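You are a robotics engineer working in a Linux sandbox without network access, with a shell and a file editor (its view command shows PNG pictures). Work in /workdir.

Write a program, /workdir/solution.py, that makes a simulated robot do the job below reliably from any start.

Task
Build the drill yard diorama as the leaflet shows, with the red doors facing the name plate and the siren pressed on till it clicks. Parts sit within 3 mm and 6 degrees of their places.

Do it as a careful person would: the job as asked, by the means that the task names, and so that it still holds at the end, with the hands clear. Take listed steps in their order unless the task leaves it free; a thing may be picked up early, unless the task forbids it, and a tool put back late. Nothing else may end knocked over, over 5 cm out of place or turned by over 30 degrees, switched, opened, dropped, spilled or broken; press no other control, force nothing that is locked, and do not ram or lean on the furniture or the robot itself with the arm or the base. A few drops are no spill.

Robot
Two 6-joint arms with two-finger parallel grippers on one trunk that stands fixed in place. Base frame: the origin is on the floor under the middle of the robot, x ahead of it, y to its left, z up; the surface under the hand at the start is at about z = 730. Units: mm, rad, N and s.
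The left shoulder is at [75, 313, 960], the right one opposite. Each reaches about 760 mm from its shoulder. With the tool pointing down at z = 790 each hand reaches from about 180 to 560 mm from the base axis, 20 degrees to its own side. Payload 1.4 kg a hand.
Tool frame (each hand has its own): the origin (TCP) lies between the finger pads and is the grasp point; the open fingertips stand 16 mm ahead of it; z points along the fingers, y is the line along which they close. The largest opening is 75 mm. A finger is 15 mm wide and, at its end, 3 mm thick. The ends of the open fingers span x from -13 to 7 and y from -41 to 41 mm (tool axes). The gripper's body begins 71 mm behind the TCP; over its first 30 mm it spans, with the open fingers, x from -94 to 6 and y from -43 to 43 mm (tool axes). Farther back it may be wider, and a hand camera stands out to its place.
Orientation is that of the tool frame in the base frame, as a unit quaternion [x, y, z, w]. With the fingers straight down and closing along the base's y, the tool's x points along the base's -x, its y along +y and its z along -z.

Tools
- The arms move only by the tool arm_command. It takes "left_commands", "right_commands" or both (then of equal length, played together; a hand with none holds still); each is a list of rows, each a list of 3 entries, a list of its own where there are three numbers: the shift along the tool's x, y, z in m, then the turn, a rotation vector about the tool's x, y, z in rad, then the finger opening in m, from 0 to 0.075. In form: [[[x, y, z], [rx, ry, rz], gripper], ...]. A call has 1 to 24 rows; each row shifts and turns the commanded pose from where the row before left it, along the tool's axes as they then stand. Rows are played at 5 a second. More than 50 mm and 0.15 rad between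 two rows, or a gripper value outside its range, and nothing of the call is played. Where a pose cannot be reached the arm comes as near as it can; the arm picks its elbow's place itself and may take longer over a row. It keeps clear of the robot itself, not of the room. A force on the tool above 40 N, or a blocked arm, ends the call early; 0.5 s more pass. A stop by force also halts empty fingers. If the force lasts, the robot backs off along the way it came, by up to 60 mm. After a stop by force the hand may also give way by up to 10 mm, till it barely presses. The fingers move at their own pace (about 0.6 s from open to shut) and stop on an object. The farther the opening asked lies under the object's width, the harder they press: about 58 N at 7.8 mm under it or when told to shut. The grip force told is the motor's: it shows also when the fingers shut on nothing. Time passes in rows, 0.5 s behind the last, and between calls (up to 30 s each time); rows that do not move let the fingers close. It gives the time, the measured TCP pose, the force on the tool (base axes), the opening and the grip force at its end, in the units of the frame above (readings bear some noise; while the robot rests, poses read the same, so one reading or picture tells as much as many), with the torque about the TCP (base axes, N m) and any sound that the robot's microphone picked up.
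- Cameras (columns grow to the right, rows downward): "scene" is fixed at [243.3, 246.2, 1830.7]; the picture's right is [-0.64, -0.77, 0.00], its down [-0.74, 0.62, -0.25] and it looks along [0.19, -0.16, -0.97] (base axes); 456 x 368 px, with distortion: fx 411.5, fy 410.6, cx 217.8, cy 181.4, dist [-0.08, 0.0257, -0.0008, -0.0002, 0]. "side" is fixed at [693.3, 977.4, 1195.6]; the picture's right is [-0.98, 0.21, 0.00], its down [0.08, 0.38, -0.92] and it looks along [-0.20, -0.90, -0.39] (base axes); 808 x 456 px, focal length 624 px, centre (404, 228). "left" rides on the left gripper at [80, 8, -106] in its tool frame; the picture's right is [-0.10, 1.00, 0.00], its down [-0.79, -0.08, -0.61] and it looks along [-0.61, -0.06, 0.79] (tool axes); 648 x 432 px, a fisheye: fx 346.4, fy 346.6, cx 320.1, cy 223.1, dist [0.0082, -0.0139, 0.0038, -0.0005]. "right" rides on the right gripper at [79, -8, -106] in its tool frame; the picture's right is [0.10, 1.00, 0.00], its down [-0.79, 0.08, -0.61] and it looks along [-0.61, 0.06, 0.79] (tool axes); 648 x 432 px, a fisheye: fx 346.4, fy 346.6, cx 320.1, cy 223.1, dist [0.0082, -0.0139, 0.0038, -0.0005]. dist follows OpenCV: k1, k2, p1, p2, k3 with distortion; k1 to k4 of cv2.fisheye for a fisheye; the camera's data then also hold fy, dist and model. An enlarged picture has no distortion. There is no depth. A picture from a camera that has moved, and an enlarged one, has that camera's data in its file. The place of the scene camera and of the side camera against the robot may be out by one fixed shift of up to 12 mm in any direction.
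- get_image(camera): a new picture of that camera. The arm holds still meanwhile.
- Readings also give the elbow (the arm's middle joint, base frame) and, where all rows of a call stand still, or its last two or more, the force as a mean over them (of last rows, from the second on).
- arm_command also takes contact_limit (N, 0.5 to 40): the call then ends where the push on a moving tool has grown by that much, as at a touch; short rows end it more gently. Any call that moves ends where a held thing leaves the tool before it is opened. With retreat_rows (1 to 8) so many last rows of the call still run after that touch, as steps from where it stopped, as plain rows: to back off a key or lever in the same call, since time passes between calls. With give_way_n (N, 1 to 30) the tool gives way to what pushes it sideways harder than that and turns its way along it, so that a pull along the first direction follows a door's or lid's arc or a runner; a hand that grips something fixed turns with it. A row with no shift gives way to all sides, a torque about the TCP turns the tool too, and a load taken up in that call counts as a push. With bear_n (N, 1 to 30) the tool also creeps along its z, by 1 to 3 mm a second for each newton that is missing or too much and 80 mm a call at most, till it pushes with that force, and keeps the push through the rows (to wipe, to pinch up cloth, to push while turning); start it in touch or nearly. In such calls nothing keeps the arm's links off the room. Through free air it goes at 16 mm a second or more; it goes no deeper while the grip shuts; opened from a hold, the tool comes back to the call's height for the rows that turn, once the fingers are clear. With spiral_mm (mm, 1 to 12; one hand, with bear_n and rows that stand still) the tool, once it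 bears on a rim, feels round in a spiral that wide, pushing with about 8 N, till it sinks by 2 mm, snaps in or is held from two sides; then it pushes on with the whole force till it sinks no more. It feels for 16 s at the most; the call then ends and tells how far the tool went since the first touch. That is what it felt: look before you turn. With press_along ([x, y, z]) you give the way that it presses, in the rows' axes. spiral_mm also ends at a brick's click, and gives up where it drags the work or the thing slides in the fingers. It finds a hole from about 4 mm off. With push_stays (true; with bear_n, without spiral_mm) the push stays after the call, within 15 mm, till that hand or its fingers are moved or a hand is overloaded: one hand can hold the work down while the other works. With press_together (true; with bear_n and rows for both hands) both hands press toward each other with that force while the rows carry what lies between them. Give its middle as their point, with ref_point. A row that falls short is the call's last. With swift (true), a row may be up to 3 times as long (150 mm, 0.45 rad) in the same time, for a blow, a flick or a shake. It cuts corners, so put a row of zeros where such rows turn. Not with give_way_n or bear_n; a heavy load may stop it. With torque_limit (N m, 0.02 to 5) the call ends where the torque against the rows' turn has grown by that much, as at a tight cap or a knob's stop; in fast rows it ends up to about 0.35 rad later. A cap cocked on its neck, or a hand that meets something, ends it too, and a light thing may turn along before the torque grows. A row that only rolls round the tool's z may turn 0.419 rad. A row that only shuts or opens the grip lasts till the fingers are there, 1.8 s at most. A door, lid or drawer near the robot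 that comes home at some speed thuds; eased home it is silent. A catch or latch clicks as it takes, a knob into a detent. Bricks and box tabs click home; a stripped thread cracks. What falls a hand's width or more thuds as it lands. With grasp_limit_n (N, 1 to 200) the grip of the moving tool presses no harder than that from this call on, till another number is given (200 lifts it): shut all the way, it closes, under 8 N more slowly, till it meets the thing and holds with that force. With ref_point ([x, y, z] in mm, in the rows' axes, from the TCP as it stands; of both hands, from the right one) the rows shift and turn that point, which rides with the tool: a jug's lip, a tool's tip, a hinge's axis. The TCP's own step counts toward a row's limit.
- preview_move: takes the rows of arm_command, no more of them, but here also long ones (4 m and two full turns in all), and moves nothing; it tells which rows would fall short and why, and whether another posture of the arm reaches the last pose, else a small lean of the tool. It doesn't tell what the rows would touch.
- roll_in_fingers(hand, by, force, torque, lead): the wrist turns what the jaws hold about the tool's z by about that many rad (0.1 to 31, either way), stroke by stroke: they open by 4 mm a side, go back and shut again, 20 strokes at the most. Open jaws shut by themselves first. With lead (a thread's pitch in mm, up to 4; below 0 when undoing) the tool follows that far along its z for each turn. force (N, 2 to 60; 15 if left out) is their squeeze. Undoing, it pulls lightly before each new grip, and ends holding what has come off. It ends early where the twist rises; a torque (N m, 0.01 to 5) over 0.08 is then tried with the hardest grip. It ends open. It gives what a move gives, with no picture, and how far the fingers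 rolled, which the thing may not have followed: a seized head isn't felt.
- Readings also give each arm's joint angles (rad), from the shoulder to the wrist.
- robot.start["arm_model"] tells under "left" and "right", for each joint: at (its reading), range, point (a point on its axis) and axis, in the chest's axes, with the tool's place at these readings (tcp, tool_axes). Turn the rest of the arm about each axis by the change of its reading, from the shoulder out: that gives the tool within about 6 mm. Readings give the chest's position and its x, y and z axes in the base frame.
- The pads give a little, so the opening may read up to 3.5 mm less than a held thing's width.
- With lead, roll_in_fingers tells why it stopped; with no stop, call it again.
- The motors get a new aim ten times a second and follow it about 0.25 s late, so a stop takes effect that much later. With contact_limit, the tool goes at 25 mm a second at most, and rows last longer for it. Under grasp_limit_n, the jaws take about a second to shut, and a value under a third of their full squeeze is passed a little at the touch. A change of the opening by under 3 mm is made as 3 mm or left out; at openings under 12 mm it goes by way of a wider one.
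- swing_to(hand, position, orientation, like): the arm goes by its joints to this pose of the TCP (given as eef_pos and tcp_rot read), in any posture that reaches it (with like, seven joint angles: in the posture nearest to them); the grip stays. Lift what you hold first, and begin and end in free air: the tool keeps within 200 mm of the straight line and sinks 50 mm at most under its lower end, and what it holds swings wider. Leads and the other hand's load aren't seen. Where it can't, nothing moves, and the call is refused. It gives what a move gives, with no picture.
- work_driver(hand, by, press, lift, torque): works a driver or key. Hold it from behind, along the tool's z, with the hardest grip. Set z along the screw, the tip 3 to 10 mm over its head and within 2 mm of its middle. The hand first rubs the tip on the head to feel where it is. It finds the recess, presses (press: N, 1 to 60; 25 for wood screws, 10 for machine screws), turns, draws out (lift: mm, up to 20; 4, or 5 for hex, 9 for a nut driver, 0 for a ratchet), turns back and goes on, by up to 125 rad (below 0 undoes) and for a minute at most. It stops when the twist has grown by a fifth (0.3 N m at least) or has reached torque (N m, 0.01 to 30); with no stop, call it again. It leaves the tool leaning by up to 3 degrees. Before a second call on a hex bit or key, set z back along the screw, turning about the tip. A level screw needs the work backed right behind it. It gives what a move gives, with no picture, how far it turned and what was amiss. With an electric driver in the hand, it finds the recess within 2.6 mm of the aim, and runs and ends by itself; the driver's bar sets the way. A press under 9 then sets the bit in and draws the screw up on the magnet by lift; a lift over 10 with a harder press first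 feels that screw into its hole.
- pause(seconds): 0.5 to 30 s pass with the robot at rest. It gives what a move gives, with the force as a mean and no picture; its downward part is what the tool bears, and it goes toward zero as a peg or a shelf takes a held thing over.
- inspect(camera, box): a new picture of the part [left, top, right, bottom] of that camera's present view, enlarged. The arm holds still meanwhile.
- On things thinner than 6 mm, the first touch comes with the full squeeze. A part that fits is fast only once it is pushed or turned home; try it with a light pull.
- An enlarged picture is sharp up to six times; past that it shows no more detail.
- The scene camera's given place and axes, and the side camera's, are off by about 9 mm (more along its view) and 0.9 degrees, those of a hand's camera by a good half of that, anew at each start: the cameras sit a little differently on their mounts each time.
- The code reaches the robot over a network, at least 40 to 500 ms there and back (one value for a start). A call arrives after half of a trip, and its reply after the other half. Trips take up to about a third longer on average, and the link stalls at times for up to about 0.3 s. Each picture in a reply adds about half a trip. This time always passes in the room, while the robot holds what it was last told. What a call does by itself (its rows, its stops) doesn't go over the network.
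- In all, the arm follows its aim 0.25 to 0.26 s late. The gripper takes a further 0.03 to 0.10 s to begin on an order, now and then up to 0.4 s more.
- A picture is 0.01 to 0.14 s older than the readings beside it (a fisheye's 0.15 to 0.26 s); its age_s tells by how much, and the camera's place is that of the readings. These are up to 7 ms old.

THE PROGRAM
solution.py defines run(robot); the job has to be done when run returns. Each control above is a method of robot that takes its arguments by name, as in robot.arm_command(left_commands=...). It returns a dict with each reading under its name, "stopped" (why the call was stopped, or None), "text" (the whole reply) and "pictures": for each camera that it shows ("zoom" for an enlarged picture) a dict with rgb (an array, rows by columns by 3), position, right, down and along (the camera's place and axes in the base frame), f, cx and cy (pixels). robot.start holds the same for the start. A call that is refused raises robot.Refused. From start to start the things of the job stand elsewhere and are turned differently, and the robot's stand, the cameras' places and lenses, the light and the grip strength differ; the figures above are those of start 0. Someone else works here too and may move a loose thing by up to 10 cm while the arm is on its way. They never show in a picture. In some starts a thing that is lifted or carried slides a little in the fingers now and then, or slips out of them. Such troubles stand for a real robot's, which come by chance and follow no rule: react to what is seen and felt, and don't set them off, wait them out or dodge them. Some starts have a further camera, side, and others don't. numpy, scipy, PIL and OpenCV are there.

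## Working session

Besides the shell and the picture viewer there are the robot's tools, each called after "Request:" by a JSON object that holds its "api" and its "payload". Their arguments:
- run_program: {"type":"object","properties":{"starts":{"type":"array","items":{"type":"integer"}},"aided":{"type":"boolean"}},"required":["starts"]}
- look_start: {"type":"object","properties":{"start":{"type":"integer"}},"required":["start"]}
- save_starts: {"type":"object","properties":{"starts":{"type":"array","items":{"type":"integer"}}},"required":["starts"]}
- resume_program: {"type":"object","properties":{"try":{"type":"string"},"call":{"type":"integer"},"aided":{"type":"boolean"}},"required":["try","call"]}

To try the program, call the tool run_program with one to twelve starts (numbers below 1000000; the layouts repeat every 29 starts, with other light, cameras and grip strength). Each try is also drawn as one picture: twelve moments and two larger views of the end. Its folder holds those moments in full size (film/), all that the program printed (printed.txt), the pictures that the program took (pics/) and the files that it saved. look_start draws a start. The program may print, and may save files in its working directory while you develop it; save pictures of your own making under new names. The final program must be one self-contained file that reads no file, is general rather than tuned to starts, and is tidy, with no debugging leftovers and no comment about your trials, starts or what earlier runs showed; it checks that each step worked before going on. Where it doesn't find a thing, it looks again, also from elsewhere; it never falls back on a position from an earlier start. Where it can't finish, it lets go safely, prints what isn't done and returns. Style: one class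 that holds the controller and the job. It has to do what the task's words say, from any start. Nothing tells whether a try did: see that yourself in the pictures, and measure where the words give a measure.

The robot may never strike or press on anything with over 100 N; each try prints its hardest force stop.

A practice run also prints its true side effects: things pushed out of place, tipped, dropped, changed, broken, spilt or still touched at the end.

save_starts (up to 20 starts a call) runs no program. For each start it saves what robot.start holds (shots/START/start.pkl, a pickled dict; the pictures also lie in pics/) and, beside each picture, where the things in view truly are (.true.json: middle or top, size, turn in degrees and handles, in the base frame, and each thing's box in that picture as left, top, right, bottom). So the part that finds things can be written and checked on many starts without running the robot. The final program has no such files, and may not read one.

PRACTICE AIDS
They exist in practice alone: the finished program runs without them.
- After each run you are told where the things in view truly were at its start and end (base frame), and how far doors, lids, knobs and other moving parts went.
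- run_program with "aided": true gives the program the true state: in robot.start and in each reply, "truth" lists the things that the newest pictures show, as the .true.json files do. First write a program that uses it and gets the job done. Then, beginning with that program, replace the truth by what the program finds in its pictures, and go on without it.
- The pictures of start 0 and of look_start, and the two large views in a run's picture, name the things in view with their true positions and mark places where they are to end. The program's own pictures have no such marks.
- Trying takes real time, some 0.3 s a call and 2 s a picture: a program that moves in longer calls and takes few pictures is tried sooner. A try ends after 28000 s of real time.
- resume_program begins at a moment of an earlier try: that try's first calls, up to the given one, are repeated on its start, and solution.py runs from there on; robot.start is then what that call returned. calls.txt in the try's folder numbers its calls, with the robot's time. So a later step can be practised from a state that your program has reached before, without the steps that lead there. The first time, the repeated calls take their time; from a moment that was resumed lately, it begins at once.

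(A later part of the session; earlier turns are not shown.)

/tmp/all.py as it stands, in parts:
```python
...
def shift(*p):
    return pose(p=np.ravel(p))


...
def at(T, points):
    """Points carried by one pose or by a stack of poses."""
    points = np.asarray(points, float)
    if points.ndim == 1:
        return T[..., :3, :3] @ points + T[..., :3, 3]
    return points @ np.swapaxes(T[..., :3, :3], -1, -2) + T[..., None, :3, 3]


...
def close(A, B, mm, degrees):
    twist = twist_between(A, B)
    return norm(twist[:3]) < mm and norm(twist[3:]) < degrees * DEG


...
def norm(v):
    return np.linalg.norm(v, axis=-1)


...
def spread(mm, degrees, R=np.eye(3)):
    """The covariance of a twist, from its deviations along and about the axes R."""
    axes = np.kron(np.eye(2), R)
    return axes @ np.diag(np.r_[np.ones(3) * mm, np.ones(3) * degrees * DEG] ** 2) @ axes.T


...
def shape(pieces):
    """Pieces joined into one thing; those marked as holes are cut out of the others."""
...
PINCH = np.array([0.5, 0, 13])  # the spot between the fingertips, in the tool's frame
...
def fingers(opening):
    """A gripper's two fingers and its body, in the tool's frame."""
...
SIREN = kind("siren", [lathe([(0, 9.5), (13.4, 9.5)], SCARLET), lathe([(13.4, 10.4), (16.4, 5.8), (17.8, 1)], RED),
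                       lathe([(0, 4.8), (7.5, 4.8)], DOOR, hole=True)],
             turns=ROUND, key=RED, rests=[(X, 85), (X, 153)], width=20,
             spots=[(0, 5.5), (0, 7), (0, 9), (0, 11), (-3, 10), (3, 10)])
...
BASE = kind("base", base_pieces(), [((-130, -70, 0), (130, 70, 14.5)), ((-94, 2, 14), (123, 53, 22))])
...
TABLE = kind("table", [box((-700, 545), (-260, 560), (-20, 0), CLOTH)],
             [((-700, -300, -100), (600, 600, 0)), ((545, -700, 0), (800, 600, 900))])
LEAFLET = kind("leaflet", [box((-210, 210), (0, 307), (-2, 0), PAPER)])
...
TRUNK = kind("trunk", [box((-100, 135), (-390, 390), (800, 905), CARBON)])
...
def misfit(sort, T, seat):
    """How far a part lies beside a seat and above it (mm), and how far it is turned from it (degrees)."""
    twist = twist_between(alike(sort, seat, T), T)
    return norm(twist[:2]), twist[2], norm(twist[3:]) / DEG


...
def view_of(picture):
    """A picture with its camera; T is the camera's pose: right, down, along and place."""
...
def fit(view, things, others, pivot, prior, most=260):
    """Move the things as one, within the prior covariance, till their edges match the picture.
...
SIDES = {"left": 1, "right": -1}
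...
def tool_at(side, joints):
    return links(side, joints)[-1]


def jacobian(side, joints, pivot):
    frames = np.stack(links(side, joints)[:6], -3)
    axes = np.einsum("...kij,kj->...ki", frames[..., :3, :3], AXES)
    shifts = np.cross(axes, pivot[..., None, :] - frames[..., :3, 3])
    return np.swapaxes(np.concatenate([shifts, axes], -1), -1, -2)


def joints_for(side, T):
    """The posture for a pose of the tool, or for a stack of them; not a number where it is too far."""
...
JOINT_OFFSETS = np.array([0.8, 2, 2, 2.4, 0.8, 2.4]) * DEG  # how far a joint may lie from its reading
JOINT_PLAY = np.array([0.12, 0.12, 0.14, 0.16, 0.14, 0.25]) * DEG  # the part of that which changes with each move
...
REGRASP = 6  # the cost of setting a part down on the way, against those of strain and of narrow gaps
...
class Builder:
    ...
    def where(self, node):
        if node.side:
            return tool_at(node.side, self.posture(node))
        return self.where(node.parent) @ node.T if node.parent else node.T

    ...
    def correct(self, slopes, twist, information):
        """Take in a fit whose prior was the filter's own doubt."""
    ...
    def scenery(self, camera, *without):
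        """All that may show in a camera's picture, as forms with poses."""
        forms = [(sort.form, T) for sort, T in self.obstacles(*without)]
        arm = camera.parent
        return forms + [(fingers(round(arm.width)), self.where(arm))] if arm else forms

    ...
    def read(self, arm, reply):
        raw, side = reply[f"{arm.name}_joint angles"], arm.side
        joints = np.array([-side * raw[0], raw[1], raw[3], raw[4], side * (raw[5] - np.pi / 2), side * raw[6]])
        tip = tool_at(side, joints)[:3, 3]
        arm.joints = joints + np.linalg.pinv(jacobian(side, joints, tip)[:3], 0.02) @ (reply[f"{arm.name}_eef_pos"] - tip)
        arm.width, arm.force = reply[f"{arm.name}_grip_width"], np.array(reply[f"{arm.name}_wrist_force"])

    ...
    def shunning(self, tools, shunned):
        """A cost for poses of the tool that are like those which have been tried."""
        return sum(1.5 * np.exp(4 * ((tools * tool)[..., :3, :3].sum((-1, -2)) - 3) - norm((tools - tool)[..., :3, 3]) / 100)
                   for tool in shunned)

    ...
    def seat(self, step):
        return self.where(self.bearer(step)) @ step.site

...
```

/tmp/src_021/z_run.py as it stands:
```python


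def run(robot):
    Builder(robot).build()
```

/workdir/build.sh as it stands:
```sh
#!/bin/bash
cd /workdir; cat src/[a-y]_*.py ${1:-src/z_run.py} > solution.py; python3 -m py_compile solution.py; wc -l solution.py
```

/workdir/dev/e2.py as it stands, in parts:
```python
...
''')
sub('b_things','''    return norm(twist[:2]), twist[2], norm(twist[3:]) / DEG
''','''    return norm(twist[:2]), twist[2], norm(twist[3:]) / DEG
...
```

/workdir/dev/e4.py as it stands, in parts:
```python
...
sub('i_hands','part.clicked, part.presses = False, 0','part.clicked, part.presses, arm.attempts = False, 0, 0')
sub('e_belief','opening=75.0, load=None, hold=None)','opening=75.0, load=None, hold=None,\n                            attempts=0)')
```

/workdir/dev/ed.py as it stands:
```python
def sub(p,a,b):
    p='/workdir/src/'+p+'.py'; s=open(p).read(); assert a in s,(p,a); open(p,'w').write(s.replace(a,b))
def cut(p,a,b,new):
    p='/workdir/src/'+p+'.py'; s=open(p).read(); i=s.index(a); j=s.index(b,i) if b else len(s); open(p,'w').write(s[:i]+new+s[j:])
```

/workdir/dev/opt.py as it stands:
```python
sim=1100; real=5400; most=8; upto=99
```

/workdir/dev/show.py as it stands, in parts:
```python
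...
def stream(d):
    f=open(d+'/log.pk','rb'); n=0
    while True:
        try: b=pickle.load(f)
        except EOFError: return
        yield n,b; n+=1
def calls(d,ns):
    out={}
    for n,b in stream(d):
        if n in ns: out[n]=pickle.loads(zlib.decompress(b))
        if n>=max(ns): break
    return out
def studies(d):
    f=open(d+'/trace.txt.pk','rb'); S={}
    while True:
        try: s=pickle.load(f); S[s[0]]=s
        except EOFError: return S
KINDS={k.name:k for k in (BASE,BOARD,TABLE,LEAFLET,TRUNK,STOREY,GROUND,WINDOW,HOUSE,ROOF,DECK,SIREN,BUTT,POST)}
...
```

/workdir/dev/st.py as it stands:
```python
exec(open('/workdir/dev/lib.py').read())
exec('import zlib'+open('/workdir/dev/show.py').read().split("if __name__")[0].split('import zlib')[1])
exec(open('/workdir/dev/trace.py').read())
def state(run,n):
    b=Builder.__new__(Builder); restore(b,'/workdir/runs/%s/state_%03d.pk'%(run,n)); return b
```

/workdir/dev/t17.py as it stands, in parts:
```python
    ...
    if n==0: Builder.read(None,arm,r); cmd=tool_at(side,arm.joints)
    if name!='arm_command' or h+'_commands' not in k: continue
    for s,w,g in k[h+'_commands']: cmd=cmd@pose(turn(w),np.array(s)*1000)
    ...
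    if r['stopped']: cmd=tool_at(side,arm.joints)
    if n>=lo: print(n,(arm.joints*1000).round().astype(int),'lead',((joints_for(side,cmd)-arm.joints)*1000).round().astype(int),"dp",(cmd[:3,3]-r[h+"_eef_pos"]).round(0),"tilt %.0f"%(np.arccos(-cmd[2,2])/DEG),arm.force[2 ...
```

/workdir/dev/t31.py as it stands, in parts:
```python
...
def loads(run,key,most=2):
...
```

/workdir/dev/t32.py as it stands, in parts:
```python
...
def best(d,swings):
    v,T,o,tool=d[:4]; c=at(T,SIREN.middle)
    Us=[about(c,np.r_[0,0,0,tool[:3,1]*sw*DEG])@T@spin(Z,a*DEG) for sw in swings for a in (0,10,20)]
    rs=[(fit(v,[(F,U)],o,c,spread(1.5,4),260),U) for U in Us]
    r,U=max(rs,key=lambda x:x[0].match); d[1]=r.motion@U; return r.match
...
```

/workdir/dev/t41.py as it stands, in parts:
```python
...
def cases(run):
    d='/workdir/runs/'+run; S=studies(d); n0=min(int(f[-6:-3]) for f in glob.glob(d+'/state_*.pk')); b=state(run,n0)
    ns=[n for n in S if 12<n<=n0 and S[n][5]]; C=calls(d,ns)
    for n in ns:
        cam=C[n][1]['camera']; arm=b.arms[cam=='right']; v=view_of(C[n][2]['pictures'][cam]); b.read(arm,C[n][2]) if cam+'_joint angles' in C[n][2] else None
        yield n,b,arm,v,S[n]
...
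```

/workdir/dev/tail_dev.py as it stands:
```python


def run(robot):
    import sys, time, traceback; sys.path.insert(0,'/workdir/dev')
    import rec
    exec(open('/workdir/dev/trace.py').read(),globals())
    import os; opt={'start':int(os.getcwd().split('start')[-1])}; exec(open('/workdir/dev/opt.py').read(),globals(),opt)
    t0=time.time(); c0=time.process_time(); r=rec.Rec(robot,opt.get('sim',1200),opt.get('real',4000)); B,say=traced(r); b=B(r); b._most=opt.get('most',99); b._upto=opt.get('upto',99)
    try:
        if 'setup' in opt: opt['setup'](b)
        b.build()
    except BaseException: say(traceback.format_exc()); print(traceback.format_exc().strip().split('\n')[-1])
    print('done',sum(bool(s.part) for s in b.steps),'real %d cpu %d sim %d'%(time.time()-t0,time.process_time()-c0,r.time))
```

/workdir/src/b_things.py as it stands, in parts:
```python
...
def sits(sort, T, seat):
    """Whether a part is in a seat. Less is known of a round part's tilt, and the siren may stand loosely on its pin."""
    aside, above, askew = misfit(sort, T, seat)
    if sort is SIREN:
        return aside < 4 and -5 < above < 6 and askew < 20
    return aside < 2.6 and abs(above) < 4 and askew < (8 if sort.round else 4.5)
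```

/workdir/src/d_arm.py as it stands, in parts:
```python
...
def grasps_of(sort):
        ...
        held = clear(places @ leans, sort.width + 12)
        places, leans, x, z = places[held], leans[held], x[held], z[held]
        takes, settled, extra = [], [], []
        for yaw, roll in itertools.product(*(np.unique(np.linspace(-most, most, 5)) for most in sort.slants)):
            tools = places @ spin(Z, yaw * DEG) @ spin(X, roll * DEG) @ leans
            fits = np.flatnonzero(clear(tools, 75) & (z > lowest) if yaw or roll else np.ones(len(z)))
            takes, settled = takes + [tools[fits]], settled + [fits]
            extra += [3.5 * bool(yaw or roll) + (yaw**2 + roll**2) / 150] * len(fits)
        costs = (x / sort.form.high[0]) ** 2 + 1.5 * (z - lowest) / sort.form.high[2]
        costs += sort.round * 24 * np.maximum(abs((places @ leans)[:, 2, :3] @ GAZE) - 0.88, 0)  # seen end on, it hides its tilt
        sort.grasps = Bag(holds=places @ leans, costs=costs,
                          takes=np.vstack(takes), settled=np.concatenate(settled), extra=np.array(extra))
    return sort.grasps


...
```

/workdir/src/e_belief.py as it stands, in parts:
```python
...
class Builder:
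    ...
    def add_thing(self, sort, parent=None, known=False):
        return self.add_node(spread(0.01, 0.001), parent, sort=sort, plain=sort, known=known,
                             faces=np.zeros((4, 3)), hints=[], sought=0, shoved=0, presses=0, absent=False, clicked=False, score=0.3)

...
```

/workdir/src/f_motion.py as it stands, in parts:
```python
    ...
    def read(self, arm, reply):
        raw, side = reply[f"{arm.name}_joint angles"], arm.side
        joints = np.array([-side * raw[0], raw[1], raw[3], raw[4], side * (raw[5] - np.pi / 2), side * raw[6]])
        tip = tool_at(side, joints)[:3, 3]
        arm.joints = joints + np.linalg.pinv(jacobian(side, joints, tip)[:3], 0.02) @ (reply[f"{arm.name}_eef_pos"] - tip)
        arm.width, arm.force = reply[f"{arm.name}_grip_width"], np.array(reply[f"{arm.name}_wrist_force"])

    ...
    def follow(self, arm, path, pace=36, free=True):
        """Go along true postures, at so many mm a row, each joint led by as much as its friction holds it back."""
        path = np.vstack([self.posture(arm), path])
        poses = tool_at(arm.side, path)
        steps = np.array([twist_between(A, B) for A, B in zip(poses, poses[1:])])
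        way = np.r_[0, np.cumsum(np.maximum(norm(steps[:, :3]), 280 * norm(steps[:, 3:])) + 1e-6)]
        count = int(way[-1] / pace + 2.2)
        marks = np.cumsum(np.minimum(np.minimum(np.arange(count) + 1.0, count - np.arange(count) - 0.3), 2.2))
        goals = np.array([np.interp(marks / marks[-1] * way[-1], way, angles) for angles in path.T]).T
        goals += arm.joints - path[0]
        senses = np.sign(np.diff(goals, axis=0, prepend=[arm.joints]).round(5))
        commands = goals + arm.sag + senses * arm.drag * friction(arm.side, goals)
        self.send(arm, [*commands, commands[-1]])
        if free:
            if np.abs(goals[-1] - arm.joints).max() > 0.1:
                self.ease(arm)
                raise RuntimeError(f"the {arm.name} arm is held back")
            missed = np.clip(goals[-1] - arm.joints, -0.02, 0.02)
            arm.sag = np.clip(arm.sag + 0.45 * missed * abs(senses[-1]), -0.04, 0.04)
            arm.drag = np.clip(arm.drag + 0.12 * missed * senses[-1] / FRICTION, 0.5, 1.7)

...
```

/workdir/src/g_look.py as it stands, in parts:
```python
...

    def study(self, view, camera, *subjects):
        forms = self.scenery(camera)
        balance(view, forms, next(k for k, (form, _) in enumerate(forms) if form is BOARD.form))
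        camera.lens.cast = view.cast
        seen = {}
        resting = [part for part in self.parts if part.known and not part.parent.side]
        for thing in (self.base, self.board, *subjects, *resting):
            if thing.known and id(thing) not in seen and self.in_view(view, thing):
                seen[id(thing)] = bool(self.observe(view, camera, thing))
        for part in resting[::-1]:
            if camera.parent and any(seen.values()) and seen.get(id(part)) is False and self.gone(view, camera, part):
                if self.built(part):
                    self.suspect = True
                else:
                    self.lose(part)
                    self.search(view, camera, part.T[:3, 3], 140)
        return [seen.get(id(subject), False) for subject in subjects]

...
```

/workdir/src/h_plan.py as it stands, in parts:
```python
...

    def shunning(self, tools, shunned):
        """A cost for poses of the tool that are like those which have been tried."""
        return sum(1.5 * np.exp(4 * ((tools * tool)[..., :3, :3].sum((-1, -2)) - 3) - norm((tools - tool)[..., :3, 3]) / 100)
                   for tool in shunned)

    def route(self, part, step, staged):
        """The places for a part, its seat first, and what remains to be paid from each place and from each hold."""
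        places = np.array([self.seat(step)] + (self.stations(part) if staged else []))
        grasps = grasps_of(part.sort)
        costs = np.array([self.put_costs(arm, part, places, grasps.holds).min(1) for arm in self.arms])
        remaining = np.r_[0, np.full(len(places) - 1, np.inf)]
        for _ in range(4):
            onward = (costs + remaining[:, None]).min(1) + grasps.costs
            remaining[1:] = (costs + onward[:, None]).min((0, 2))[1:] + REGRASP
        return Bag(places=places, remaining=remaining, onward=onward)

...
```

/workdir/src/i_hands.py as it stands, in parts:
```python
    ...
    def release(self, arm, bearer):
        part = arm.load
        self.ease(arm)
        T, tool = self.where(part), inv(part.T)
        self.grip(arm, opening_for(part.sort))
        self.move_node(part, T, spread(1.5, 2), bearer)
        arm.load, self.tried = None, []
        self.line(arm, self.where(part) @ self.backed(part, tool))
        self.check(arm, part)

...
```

View /tmp/s.png

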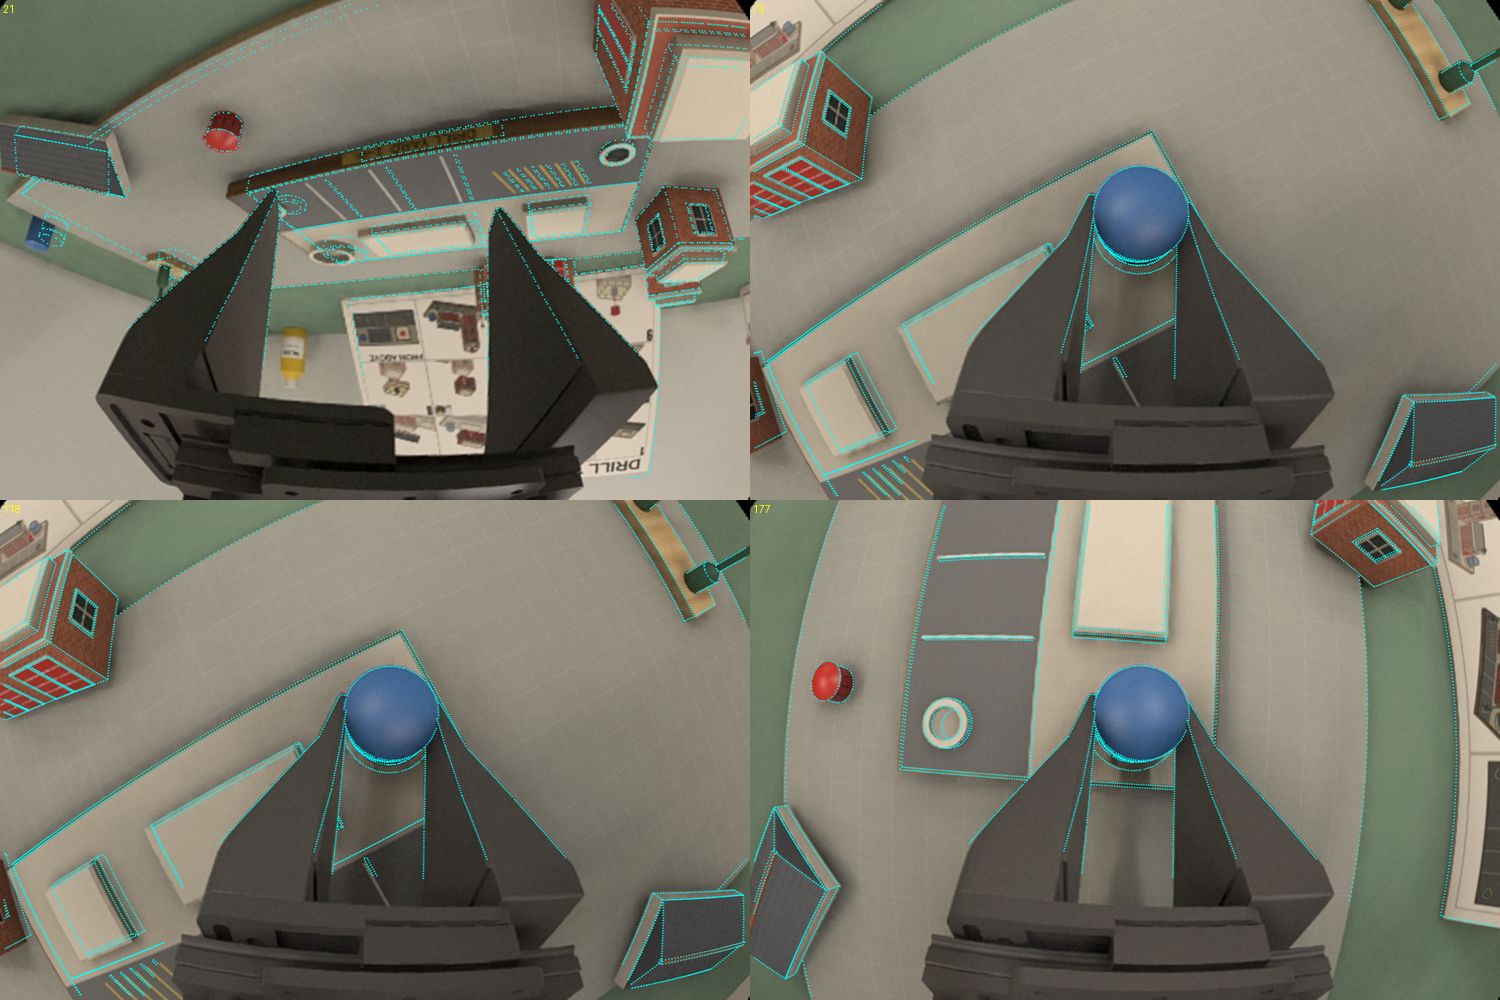

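```bash
cd /workdir; cat > dev/t42.py <<'EOF'
# group fit with the filter's prior against a wide prior, on all wide hand pictures of a run
exec(open('/workdir/dev/st.py').read())
rng=np.random.default_rng(0)
for run in sys.argv[1:]:
    d='/workdir/runs/'+run; S=studies(d); R=[]; t0=time.time()
    for n,blob in stream(d):
        if n not in S or not S[n][5]: continue
        name,k,r=pickle.loads(zlib.decompress(blob))
        if name!='get_image' or (n>30 and rng.random()<.5): continue
        v=view_of(r['pictures'][k['camera']]); _,Tc,f,c,things,(tool,w)=S[n]; side=SIDES[k['camera']]
        things=[(KINDS[a],T) for a,T in things]; pinch=at(tool,PINCH)
        held=[(s.form,T) for s,T in things if s.width and abs(w-s.width)<6 and norm(at(T,s.middle)-pinch)<45]
        grp=[(s.form,T) for s,T in sorted(things,key=lambda p:p[0] is not BASE) if not any(s is q for q in (TABLE,TRUNK,LEAFLET)) and not any(T is U for _,U in held)]
        oth=[(TABLE.form,shift(0,0,-80)@T) for s,T in things if s is TABLE]+[(fingers(round(w)),tool)]+held
        v.T=Tc; pivot=grp[0][1][:3,3]; J=jacobian(side,joints_for(side,tool),pivot)
        P=J@np.diag(JOINT_PLAY**2)@J.T+spread(.5,.1); W=P+J@np.diag(JOINT_OFFSETS**2)@J.T/4
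        a,b=(fit(v,grp,oth,pivot,p) for p in (P,W)); q=b.support/(a.support+1e-9); R.append(q)
        if q>1.15: print(run,n,'ratio %.2f'%q,'match %.2f %.2f'%(a.match,b.match),'edges %d %d'%(a.edges,b.edges),'twist %.1f %.1f'%(norm(a.twist[:3]),norm(b.twist[:3])))
    print(run,len(R),np.percentile(R,[5,50,95]),'%.2f s'%((time.time()-t0)/len(R)))
EOF
(python3 dev/t42.py 021_start1 021_start13 021_start20 020_start21 > /tmp/a.txt 2>&1 &); python3 dev/t42.py 021_start21 021_start3 021_start0; sleep 8; cat /tmp/a.txt
```

```text
021_start21 87 [0.95 0.99 1.03] 0.24 s
021_start3 120 [0.96 1.   1.03] 0.22 s
021_start0 23 ratio 2203789510592.84 match 0.10 0.47 edges 221 221 twist 5.0 22.2
021_start0 25 ratio 1276229692488.74 match 0.02 0.41 edges 220 217 twist 3.6 23.9
021_start0 46 ratio 2.64 match 0.25 0.52 edges 217 216 twist 0.8 11.5
021_start0 49 ratio 2.44 match 0.25 0.51 edges 218 213 twist 0.8 11.4
021_start0 58 ratio 2.58 match 0.24 0.49 edges 217 215 twist 0.6 11.3
021_start0 61 ratio 2.54 match 0.24 0.49 edges 217 214 twist 0.6 11.4
021_start0 135 ratio 1.34 match 0.33 0.40 edges 217 218 twist 1.9 2.9
021_start0 127 [0.94 1.   1.28] 0.25 s
021_start1 87 [0.96 1.   1.03] 0.26 s
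021_start13 99 [0.95 1.   1.04] 0.28 s
021_start20 65 [0.96 1.   1.04] 0.28 s
020_start21 42 [0.98 1.   1.03] 0.24 s
```

```bash
cd /workdir; cat > /tmp/e3.py <<'EOF'
import sys; sys.path.insert(0,'/workdir/dev')
from ed import *
sub('g_look',"""    def study(self, view, camera, *subjects):
        forms = self.scenery(camera)
""","""    def take_bearings(self, view, arm):
        \"\"\"Match the scene as a whole, which cannot be mistaken, in case the hand is far from where it is thought to be.\"\"\"
        whole = [self.base, self.board] + [part for part in self.parts if part.known and part is not arm.load]
        forms, pivot = [(thing.sort.form, self.where(thing)) for thing in whole], self.where(self.base)[:3, 3]
        others = self.scenery(arm.camera, self.table, *whole) + [(TABLE.form, shift(0, 0, -80) @ self.where(self.table))]
        slopes, wider = self.slopes(self.base, pivot) - self.slopes(arm.camera, pivot), self.doubt.copy()
        wider[arm.slot, arm.slot] += np.diag(np.r_[JOINT_OFFSETS / 2, np.zeros(6)] ** 2)
        near, far = (fit(view, forms, others, pivot, slopes @ doubt @ slopes.T + spread(0.5, 0.1))
                     for doubt in (self.doubt, wider))
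        if far.support > 1.3 * near.support and far.match > 0.3:
            self.doubt, near = wider, far
        if near.match > 0.3 and norm(near.twist[:3]) > 4:
            self.correct(slopes, near.twist, np.zeros((6, 6)))
            view.T = self.where(arm.camera)

    def study(self, view, camera, *subjects):
        if view.model == "fisheye" and self.base.known:
            self.take_bearings(view, camera.parent)
        forms = self.scenery(camera)
""")
sub('b_things',"""    \"\"\"Whether a part is in a seat. Less is known of a round part's tilt, and the siren may stand loosely on its pin.\"\"\"
    aside, above, askew = misfit(sort, T, seat)
    if sort is SIREN:
        return aside < 4 and -5 < above < 6 and askew < 20
    return aside < 2.6 and abs(above) < 4 and askew < (8 if sort.round else 4.5)
""","""    \"\"\"Whether a part is in a seat, which its height tells best. The siren may stand loosely on its pin.\"\"\"
    aside, above, askew = misfit(sort, T, seat)
    if sort is SIREN:
        return aside < 4 and -5 < above < 6 and askew < 20
    return abs(above) < 4 and (aside < 6 and askew < 8 if sort.round else aside < 2.6 and askew < 4.5)
""")
sub('h_plan',"""        return sum(1.5 * np.exp(4 * ((tools * tool)[..., :3, :3].sum((-1, -2)) - 3) - norm((tools - tool)[..., :3, 3]) / 100)
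                   for tool in shunned)
""","""        likeness = (4 * (poses * T)[..., :3, :3].sum((-1, -2)) - 12 - norm((poses - T)[..., :3, 3]) / 100 for T in shunned)
        return 1.5 * sum(map(np.exp, likeness), np.zeros(poses.shape[:-2]))
""")
sub('h_plan','''    def shunning(self, tools, shunned):
        """A cost for poses of the tool that''','''    def shunning(self, poses, shunned):
        """A cost for poses that''')
sub('h_plan',"""        for _ in range(4):
            onward = (costs + remaining[:, None]).min(1) + grasps.costs
            remaining[1:] = (costs + onward[:, None]).min((0, 2))[1:] + REGRASP
""","""        toll = REGRASP + 2 * self.shunning(places[:, None] @ part.sort.turns, part.stops).max(1)
        for _ in range(4):
            onward = (costs + remaining[:, None]).min(1) + grasps.costs
            totals = costs + onward[:, None]
            least = totals.min((0, 2))
            choice = (totals <= least[:, None] + 2).sum((0, 2))  # a grasp without neighbours may be missed by a hair
            remaining[1:] = (least + toll + 3 / choice)[1:]
""")
sub('e_belief',"faces=np.zeros((4, 3)), hints=[], sought=0, shoved=0, presses=0, absent=False, clicked=False, score=0.3)","faces=np.zeros((4, 3)), hints=[], stops=[], sought=0, shoved=0, presses=0,\n                             absent=False, clicked=False, score=0.3)")
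sub('i_hands',"""        arm.load, self.tried = None, []
""","""        arm.load, self.tried = None, []
        part.stops.append(T)
""")
EOF
python3 /tmp/e3.py; ./build.sh dev/tail_dev.py; awk '$1>=393 && $1<=458' runs/021_start3/trace.txt | grep -v "plan_\| see " | cut -c1-150
```

```text
1994 solution.py
393   710    misfit [ 1.  -0.4  0. ] 0.5d
393   710  SEATED window storey
393   710  pick roof deck roof deck
393   710     -> left at [393.6 419.9 735.8] pinch [ 0. 14.  9.] tilt 15 
397   720     miss [-2.3 -2.1 -3.5] [-0.3  0.7 -0.2] 3.3 step [ 0 11  0  0 -6  6]
398   722     miss [ 0.9 -0.4  1.7] [ 0.3 -0.1 -0.6] 1.3 step [ 0 -4  0  0 -3  0]
399   724   grip 0 -> 57.6
401   726     load 0.28 [-15.9  -0.2  10. ] axis [-26   0 -96] anchor [-15.6   0.    8.8]
401   726  put left
401   726     -> window storey [539.9 176.5 898.2] tilt 15
403   732     load 0.28 [-16.   -0.2  10. ] axis [-26   0 -97] anchor [-15.9  -0.2  10. ]
403   732   aim left 
405   735      load 0.27 [-16.   -0.2  10. ] axis [-26  -1 -97] anchor [-15.9  -0.2  10. ]
405   735      miss [1.1 0.5 0.9] [-0.4 -0.1 -0.2] 1.6 step [ 0  0  0 -3  3 -4]
405   735   lower left 
407   738      load 0.26 [-16.   -0.2  10.1] axis [-26  -1 -97] anchor [-15.9  -0.2  10. ]
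407   738      misfit [-1.2 -0.5  6.3] 0.8d
407   738      miss [ 1.2  0.5 -8.8] [-0.5 -0.5 -0.1] 11.1 step [  0   0  35 -36   4   0]
409   741      load 0.31 [-15.6  -0.1   8.8] axis [-18   0 -98] anchor [-15.9  -0.2  10. ]
409   741      misfit [ 6.5 -0.9  4.1] 6.4d
409   741   aim left 
411   744      load 0.30 [-15.7  -0.1   8.8] axis [-18   0 -98] anchor [-15.9  -0.2  10. ]
411   744      miss [2.1 0.9 2.6] [ 0.1 -0.2  0.1] 3.1 step [ 0  0 -9  0  7  0]
413   747      load 0.30 [-15.7  -0.1   8.8] axis [-18   0 -98] anchor [-15.9  -0.2  10. ]
413   747      miss [ 2.1 -0.3  2.3] [-0.4 -0.1  0.1] 2.8 step [ 0 -4  0 -7  0 -2]
415   750      load 0.30 [-15.7  -0.1   8.8] axis [-18   0 -98] anchor [-15.9  -0.2  10. ]
415   750      miss [ 1.2 -0.2  1.1] [-0.3  0.3 -0.1] 1.7 step [ 0  0  0 -4  0  0]
415   750   lower left 
417   752      load 0.29 [-15.6  -0.1   8.7] axis [-17   0 -99] anchor [-15.9  -0.2  10. ]
417   752      misfit [-0.7  0.   6.2] 0.6d
417   752      miss [ 0.7 -0.  -8.7] [-0.5  0.3 -0.1] 10.9 step [  0   0  35 -30   0   0]
418   756      F [ 1.1 -1.   5.2] [523.2 176.  920.8]
419   756      load 0.30 [-14.7  -0.    6.5] axis [  -2    0 -100] anchor [-14.7  -0.2   6.5]
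419   756      misfit [ 0.5 -0.1  2.9] 9.1d
419   756      miss [-0.5  0.1 -5.4] [-0.5  9.1 -0.3] 10.2 step [ 18  12   0   0 -52 -22]
420   760      F [-3.4  0.5  4.6] [522.2 177.8 920. ]
421   760      load 0.31 [-14.6  -0.1   6.2] axis [   0    0 -100] anchor [-14.7  -0.2   6.5]
421   760      misfit [-0.5  0.   3.5] 9.7d
421   760   aim left 
421   760   !! RuntimeError('the left arm does not reach that far')
421   760  withdraw left
422   763  withdraw right
422   763  put left
422   763     -> board [393.9 387.9 735.4] tilt 0
424   772     load 0.31 [-15.5  -0.1   7.2] axis [   0    0 -100] anchor [-15.9  -0.2   8.2]
424   772   aim left 
426   774      load 0.31 [-15.5  -0.1   7.2] axis [   0    0 -100] anchor [-15.9  -0.2   8.2]
426   774      miss [ 0.2 -1.   0.4] [ 0.  -0.1  0.1] 0.5 step [ 0  0  0  0 -4  2]
426   774   lower left 
428   777      load 0.33 [-15.5  -0.1   7.1] axis [   0    0 -100] anchor [-15.9  -0.2   8.2]
428   777      misfit [-0.5  0.3 -2. ] 1.0d
428   777   release left board
430   781    grip 75 -> 75.0
432   783  pick roof deck roof deck
432   783     -> left at [392.3 389.4 733.2] pinch [ 0. 14.  9.] tilt 15 
436   789     miss [-0.4 -2.7 -1.3] [-0.3  0.3 -0.4] 2.4 step [  0   5   0   0 -13   0]
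437   791     miss [-0.6 -0.8 -0.5] [ 0.6  0.5 -0.5] 1.0 step [ 0  0  0  5 -3 -8]
438   794   grip 0 -> 57.6
440   796     load 0.28 [-14.5  -0.1  10.3] axis [-27   0 -96] anchor [-14.7   0.    9.9]
440   796  put left
440   796     -> window storey [540.7 176.6 897.8] tilt 16
442   802     load 0.28 [-14.4  -0.2  10.2] axis [-27   0 -96] anchor [-14.5  -0.1  10.3]
442   802   aim left 
444   804      load 0.28 [-14.4  -0.2  10.3] axis [-27   0 -96] anchor [-14.5  -0.1  10.3]
444   804      miss [2.7 1.3 1. ] [ 0.  -0.2 -0. ] 4.0 step [ 0  0  0 -8  9 -3]
446   807      load 0.28 [-14.4  -0.1  10.3] axis [-27   0 -96] anchor [-14.5  -0.1  10.3]
446   807      miss [ 1.9 -0.   0.8] [-0.5 -0.1 -0.2] 2.5 step [ 0  0  0 -7  0 -8]
448   810      load 0.28 [-14.4  -0.1  10.3] axis [-27   0 -96] anchor [-14.5  -0.1  10.3]
448   810      miss [-0.1  0.3  0.4] [-0.2  0.4  0.2] 0.7 step [0 0 0 0 0 0]
448   810   lower left 
450   813      load 0.27 [-14.4  -0.2  10.3] axis [-27   0 -96] anchor [-14.5  -0.1  10.3]
450   813      misfit [-0.4 -0.2  7.7] 0.9d
450   813      miss [  0.4   0.2 -10.2] [-0.9 -0.2  0. ] 12.8 step [  0   0  40 -38   0   0]
452   816      load 0.29 [-14.3  -0.2   9.8] axis [-24   0 -97] anchor [-14.5  -0.1  10.3]
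452   816      misfit [ 1.2 -0.2  4. ] 2.4d
452   816      miss [-1.2  0.2 -6.5] [-0.5  2.3  0.1] 8.5 step [ 0 13  0  2  0  6]
454   819      load 0.28 [-14.3  -0.1  10. ] axis [-25   0 -97] anchor [-14.5  -0.1  10.3]
454   819      misfit [ 1.1 -0.4 -0.9] 1.5d
454   819   release left window storey
456   823    grip 75 -> 75.0
458   825    misfit [ 0.3 -0.5 -1.7] 0.9d
458   825  SEATED roof deck
458   825  pick siren siren
458   825     -> left at [421.2 -67.8 734.6] pinch [-3.  0. 10.] tilt 22 
```

```bash
cd /workdir; awk '$1>=365 && $1<=413' runs/021_start13/trace.txt | grep -v "plan_" | cut -c1-190; echo; awk '$1>=636 && $1<=645' runs/021_start0/trace.txt | grep -v "plan_" | cut -c1-190; echo;  awk '$1>=153 && $1<=171' runs/021_start21/trace.txt | grep -v "plan_" | cut -c1-190
```

```text
366   452   see right 
367   452   see right 
367   452     load 0.30 [  6.9   0.  -12.8] axis [ 28  -1 -96] anchor [  6.6   0.  -12.1]
367   452  put right
367   452     -> base [367.4 -51.6 736.9] tilt 16
368   458   lose lantern post
368   458   !! RuntimeError('the right arm was stopped: stopped in row 24 (right hand): the held thing left the tool; the commanded pose is now the measured one')
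368   458  withdraw left
368   458  withdraw right
369   459   grip 35 -> 35.2
370   461  seek lantern post
372   463   see right base 0.42/242 0.9mm 0.2d; NO pump h 0.48/100 0.2mm 0.0d
372   463   found ('lantern post', [373, -186, 739], -0.0)
372   463  pick lantern post lantern post
372   463   shove lantern post lantern post
372   463      -> right [ 338.8 -216.9  739. ] [1.  0.3 0. ] 65 tilt 0 to [ 414.  -152.8  739. ]
375   476    see right base 0.49/184 0.3mm 0.4d; lanter 0.65/228 2.7mm 1.5d
379   485    grip 75 -> 74.8
380   485    lose lantern post
380   485    found ('lantern post', [408, -214, 738], 0.01)
380   485    see right base 0.46/114 2.2mm 0.3d; NO lanter 0.03/238 3.7mm 15.2d; lanter 0.58/240 0.4mm 3.9d
380   485   !! RuntimeError('the lantern post is not where it was')
380   485  withdraw left
380   485  withdraw right
381   487  pick lantern post lantern post
381   487   shove lantern post lantern post
381   487      -> right [ 435.5 -192.9  738.1] [-0.8  0.6  0. ] 65 tilt 20 to [ 384.5 -187.2  738.1]
383   498    see right base 0.31/238 2.9mm 0.4d; lanter 0.63/227 3.5mm 2.6d; NO water  0.28/14 0.1mm 0.0d
387   506    grip 75 -> 75.0
388   506    lose lantern post
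388   506    found ('lantern post', [380, -191, 738], -0.0)
388   506    see right base 0.37/223 0.6mm 0.3d; NO lanter 0.04/226 17.5mm 13.9d; lanter 0.56/238 0.6mm 1.2d
388   506   !! RuntimeError('the lantern post is not where it was')
388   506  withdraw left
388   506  withdraw right
389   509  pick lantern post lantern post
389   509     -> right at [ 412.1 -154.4  738.3] pinch [ 0.   2.7 21. ] tilt 45 
391   513   see right base 0.36/182 1.2mm 0.2d; lanter 0.58/155 2.7mm 0.9d; NO roof d 0.11/17 0.1mm 0.0d
393   516   see right base 0.25/212 1.6mm 0.2d; lanter 0.50/184 0.8mm 0.4d; NO roof d 0.25/28 0.1mm 0.0d
393   516     miss [-0.5  2.1 -1.1] [-0.1 -0.   0.4] 1.9 step [ 12   0   0   0 -13   0]
394   517     miss [-0.3  0.2 -0.6] [0.7 0.2 0.3] 0.6 step [ 0  0  0  0  0 -7]
395   520   grip 0 -> 12.8
397   521   see right base 0.36/174 0.6mm 0.1d; NO roof d 0.19/44 0.2mm 0.0d
398   521   see right base 0.50/232 0.1mm 0.0d
398   521     load 0.29 [22.5  0.1 -4. ] axis [ 71   0 -70] anchor [22.5  0.  -4.1]
398   521  put right
398   521     -> base [367.4 -51.3 737.2] tilt 45
399   526   lose lantern post
399   526   !! RuntimeError('the right arm was stopped: stopped in row 17 (right hand): the held thing left the tool; the commanded pose is now the measured one')
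399   526  withdraw left
399   526  withdraw right
400   527   grip 35 -> 34.9
401   529  seek lantern post
403   531   see right base 0.44/243 2.2mm 0.3d; NO pump h 0.49/77 0.1mm 0.0d; NO window 0.01/129 0.1mm 0.0d
403   531   found ('lantern post', [383, -156, 739], 0.0)
403   531  pick lantern post lantern post
403   531     -> right at [ 389.5 -107.6  739.3] pinch [ 0.   2.7 21. ] tilt 37 
406   540   see right base 0.42/238 2.5mm 0.6d; lanter 0.62/220 3.2mm 0.8d
408   542   see right base 0.36/236 2.7mm 0.2d; lanter 0.46/197 1.9mm 3.0d
408   542     miss [-2.1  1.1 -2.7] [-1.6 -0.   0.4] 2.5 step [ 10   0   0   4 -19   0]
409   544     miss [ 0.8 -1.1 -0.5] [-0.8 -0.3 -0.2] 1.2 step [ 0  0  0 -3 -8  0]
410   546   grip 0 -> 13.0
412   548   see right base 0.42/237 1.2mm 0.1d
413   548   see right base 0.41/121 0.2mm 0.0d
413   548     load 0.20 [-22.1  -0.   -3.1] axis [-75  -1 -66] anchor [-22.1   0.   -3.1]
413   548  put right
413   548     -> base [367.4 -50.9 737.4] tilt 49

636   852    grip 34 -> 33.6
638   854    see left base 0.60/253 1.0mm 0.1d; lanter 0.57/95 1.7mm 1.6d
638   854    misfit [0.6 2.  0.5] 1.0d
638   854  SEATED lantern post
638   854  pick lantern post lantern post
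638   854     -> right at [ 608.4 -198.   734.3] pinch [ 0.  0. 24.] tilt 15 
641   866   !! RuntimeError('the right arm is held back')
641   866  withdraw left
641   866  withdraw right
642   867  pick lantern post lantern post
642   867     -> right at [ 608.4 -198.   734.3] pinch [ 0.  0. 24.] tilt 22 
644   872   see right base 0.52/197 5.4mm 0.4d; lanter 0.64/187 4.1mm 1.0d; NO pump h 0.42/18 0.1mm 0.0d; NO roof 0.54/25 0.0mm 0.0d

153   266    see left base 0.59/252 1.5mm 0.2d; ground 0.60/225 1.1mm 0.6d
153   266    misfit [0.4 0.1 2.1] 0.9d
153   266  SEATED ground storey
153   266  pick window storey window storey
153   266     -> right at [643.3 -16.5 728.4] pinch [ 0.  0. 38.] tilt 51 askew
157   278   see right base 0.48/229 3.4mm 0.4d; window 0.50/225 1.7mm 1.5d
159   281   see right base 0.46/156 1.6mm 0.4d; board 0.43/117 1.8mm 0.4d; window 0.46/231 4.1mm 1.4d; NO window 0.52/36 0.3mm 0.0d
159   281     miss [ 0.  -0.4 -2.3] [-0.7  0.4  0.8] 1.1 step [ 0  0  0  5  0 17]
160   284   grip 0 -> 63.1
160   284   !! RuntimeError('the fingers have not met the window storey')
160   284  withdraw left
160   284  withdraw right
161   285   grip 75 -> 75.0
162   287  pick window storey window storey
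162   287     -> right at [642.7 -17.3 728.8] pinch [ 0.  0. 38.] tilt 50 askew
164   289   see right base 0.51/227 3.4mm 0.3d; window 0.54/227 2.0mm 6.3d
166   292   see right base 0.47/144 3.1mm 0.7d; board 0.60/108 1.7mm 0.7d; window 0.47/229 3.1mm 1.2d
166   292     miss [ 0.2  2.2 -4.2] [-0.   0.2  0.9] 2.6 step [  0  11   0 -16  13   7]
167   294     miss [1.9 1.  4.2] [-0.1  0.1 -0.2] 2.5 step [ 0 -5  0 -6  0 -8]
168   296     miss [0.8 0.3 0.1] [-0.6  0.1  0.2] 0.8 step [ 0  0  0 -3  0  3]
169   298   grip 0 -> 61.5
171   299   see right base 0.53/150 5.9mm 0.9d; board 0.45/223 7.8mm 1.0d
171   299     load 0.34 [ 8.7  4.2 24.1] axis [-78 -28 -55] anchor [ 9.   0.  24.8]
171   299  put right
171   299     -> ground storey [484.8 124.4 796. ] tilt 56
```

```bash
cd /workdir; cat dev/t17.py | head -20; python3 - <<'EOF'
exec(open('/workdir/dev/st.py').read())
C=calls('/workdir/runs/021_start0',[639,640,641,642])
for n,(name,k,r) in C.items():
    key=[x for x in k if 'commands' in x][0]; h=key.split('_')[0]
    print(n,name,key,len(k[key]),r[h+'_eef_pos'],r[h+'_joint angles'],r[h+'_wrist_force'],r['stopped'],r['time']); print(r['text'][:300].replace('\n',' | '))
b=state('021_start0',638); a=b.arms[1]; print(a.joints,a.command,a.sag,a.drag)
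EOF
```

```text
"""t17 RUN hand from to: commanded against measured joints"""
exec(open('st.py').read())
d='/workdir/runs/'+sys.argv[1]; h=sys.argv[2]; lo,hi=int(sys.argv[3]),int(sys.argv[4]); side=SIDES[h]
arm=Bag(name=h,side=side); cmd=None
for n,b in stream(d):
    if n>hi: break
    name,k,r=pickle.loads(zlib.decompress(b))
    if n==0: Builder.read(None,arm,r); cmd=tool_at(side,arm.joints)
    if name!='arm_command' or h+'_commands' not in k: continue
    for s,w,g in k[h+'_commands']: cmd=cmd@pose(turn(w),np.array(s)*1000)
    Builder.read(None,arm,r)
    if r['stopped']: cmd=tool_at(side,arm.joints)
    if n>=lo: print(n,(arm.joints*1000).round().astype(int),'lead',((joints_for(side,cmd)-arm.joints)*1000).round().astype(int),"dp",(cmd[:3,3]-r[h+"_eef_pos"]).round(0),"tilt %.0f"%(np.arccos(-cmd[2,2])/DEG),arm.force[2],(r["stopped"] or "")[:50])
639 arm_command left_commands 20 [165.8, 410.3, 962.5] [-0.602, -0.368, 0.0, 2.192, 1.306, 1.567, -0.801] [0.1, -0.1, 1.4] None 860.0
time: 860.0 | left_eef_pos: [165.8, 410.3, 962.5] | left_tcp_rot: [0.099, 0.995, 0.003, 0.006] | left_wrist_force: [0.1, -0.1, 1.4] | left_ft_torque: [-0.01, -0.02, 0.02] | left_grip_width: 33.6 | left_grip_force: 0.0 | left_joint angles: [-0.602, -0.368, 0.0, 2.192, 1.306, 1.567, -0.801] | left_elbow: [-2.0, 256.9
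640 arm_command right_commands 17 [600.1, -244.4, 831.7] [-0.054, 1.311, 0.0, 0.393, 1.442, 1.306, 1.826] [-0.5, 0.7, 0.1] None 864.3
time: 864.3 | left_eef_pos: [165.3, 410.6, 962.3] | left_tcp_rot: [0.1, 0.995, 0.003, 0.006] | left_wrist_force: [1.6, -0.2, 0.5] | left_ft_torque: [-0.05, -0.01, -0.01] | left_grip_width: 33.6 | left_grip_force: 0.1 | left_joint angles: [-0.604, -0.37, 0.0, 2.192, 1.306, 1.567, -0.805] | left_elbow: [-2.0, 256.9, 
641 arm_command right_commands 2 [608.2, -246.4, 843.9] [-0.056, 1.335, 0.0, 0.297, 1.473, 1.306, 1.826] [-0.3, -0.1, 0.9] None 865.5
time: 865.5 | left_eef_pos: [165.3, 410.5, 962.3] | left_tcp_rot: [0.1, 0.995, 0.003, 0.006] | left_wrist_force: [0.7, -0.1, 0.0] | left_ft_torque: [-0.05, -0.02, 0.02] | left_grip_width: 33.6 | left_grip_force: 0.1 | left_joint angles: [-0.604, -0.37, 0.0, 2.192, 1.306, 1.567, -0.805] | left_elbow: [-2.0, 256.9, 1
642 arm_command right_commands 5 [590.8, -245.9, 876.9] [-0.058, 1.031, 0.0, 0.768, 1.265, 1.306, 1.824] [-0.2, 0.7, -0.4] None 867.2
time: 867.2 | left_eef_pos: [165.3, 410.6, 962.0] | left_tcp_rot: [0.1, 0.995, 0.003, 0.006] | left_wrist_force: [0.1, 1.3, 0.4] | left_ft_torque: [-0.08, 0.02, 0.03] | left_grip_width: 33.6 | left_grip_force: 0.0 | left_joint angles: [-0.606, -0.37, 0.0, 2.194, 1.306, 1.567, -0.805] | left_elbow: [-2.0, 256.9, 120
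[-0.08 -0.38  2.23  1.28  0.01 -0.82] [-0.1  -0.38  2.24  1.3   0.01 -0.81] [-0.   -0.01  0.02 -0.   -0.    0.01] [1.32 0.78 0.53 1.67 0.82 0.8 ]
```

```bash
cd /workdir; cat > /tmp/e4.py <<'EOF'
import sys; sys.path.insert(0,'/workdir/dev')
from ed import *
sub('f_motion',"            if np.abs(goals[-1] - arm.joints).max() > 0.1:","            if not close(tool_at(arm.side, goals[-1]), tool_at(arm.side, arm.joints), 35, 7):")
sub('d_arm',"costs = (x / sort.form.high[0]) ** 2 +","costs = 2.5 * (x / sort.form.high[0]) ** 2 +")
EOF
python3 /tmp/e4.py; ./build.sh dev/tail_dev.py; (timeout 560 python3 dev/plantest.py 0 3 4 7 > /tmp/p1.txt 2>&1 &) ; timeout 560 python3 dev/plantest.py 1 9 11 12 14 20 28 25 > /tmp/p2.txt 2>&1; sleep 15; cat /tmp/p1.txt /tmp/p2.txt | cut -c1-260
```

```text
1994 solution.py
0  |butt R0,1 |hous <l 65mm tilt48 z766: 7,42,-38d 2s> L*1,1 L0,0 |roof L0,1 |stor L0,0 |stor L0,0 |stor L1,1 |deck L2,1 |sire L2,3 |post R4,4 |post R0,0 18s
3  |butt R0,1 |hous <r 65mm tilt48 z783: 10,-41,38d 2s> R*1,1 |roof R1,1 L2,1 |stor L0,0 |stor L0,0 |stor L0,0 |deck L2,1 |sire L2,3 |post R4,4 |post R0,0 10s
4  |butt R0,0 |hous R0,0 L0,0 |roof L1,1 |stor L0,0 |stor L0,0 |stor L*0,0 |deck L1,1 |sire L0,0(4,4) L1,4(40,45) |post L3,3 |post R0,0 39s
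7  |butt R0,0e0.7 |hous R0,0 |roof R1,2 |stor L0,0 |stor L0,0 |stor L0,0 |deck L2,1 |sire L2,3e0.8 |post R3,3 |post R0,0 11s
1  |butt R0,0(0,0) R0,3(37,52) |hous L*0,0 |roof L2,1 |stor L0,0 |stor L0,0 |stor L0,0 |deck L1,1 |sire L0,1 |post L3,3 |post R0,0 10s
9  |butt R0,0 |hous R0,0 L0,0 |roof L1,2 |stor L0,0 |stor L0,0 |stor R1,1 |deck L1,1 |sire <l 20mm tilt19 z744: -18,-6,0d 5s> L1,1 |post L3,3 |post R0,0 20s
11  |butt R0,0 |hous R0,0 R0,0 |roof R1,1 |stor L0,0 |stor L0,0 |stor R0,0 |deck L1,1 |sire L2,2 |post R1,1 |post R0,0 14s
12  |butt R0,0 |hous R0,0 |roof L0,2 |stor L0,0 |stor L0,0 |stor L0,0 |deck L1,1 |sire L2,2 |post R1,2 |post R0,0 2s
14  |butt R0,0 |hous L*0,0 |roof R2,1e0.7 |stor L0,0 |stor L0,0 |stor L0,0 |deck L1,1 |sire L1,1 |post L3,3 |post R0,0 2s
20  |butt R0,0 |hous R*1,1 L0,0 |roof R1,2 |stor L0,0 |stor L0,0 |stor L0,0 |deck L1,1 |sire L1,2 |post R1,1 |post R0,0 16s
28  |butt R0,0 |hous L*1,1 |roof L1,1 |stor L0,0 |stor L0,0 |stor L0,0 |deck L1,1 |sire L1,1 |post L3,3 |post R0,0 4s
25  |butt R0,0 |hous R0,0 |roof R2,1e0.7 |stor L0,0 |stor L0,0 |stor L0,0 |deck L1,1 |sire L1,1 |post L3,3 |post R0,0 2s
```

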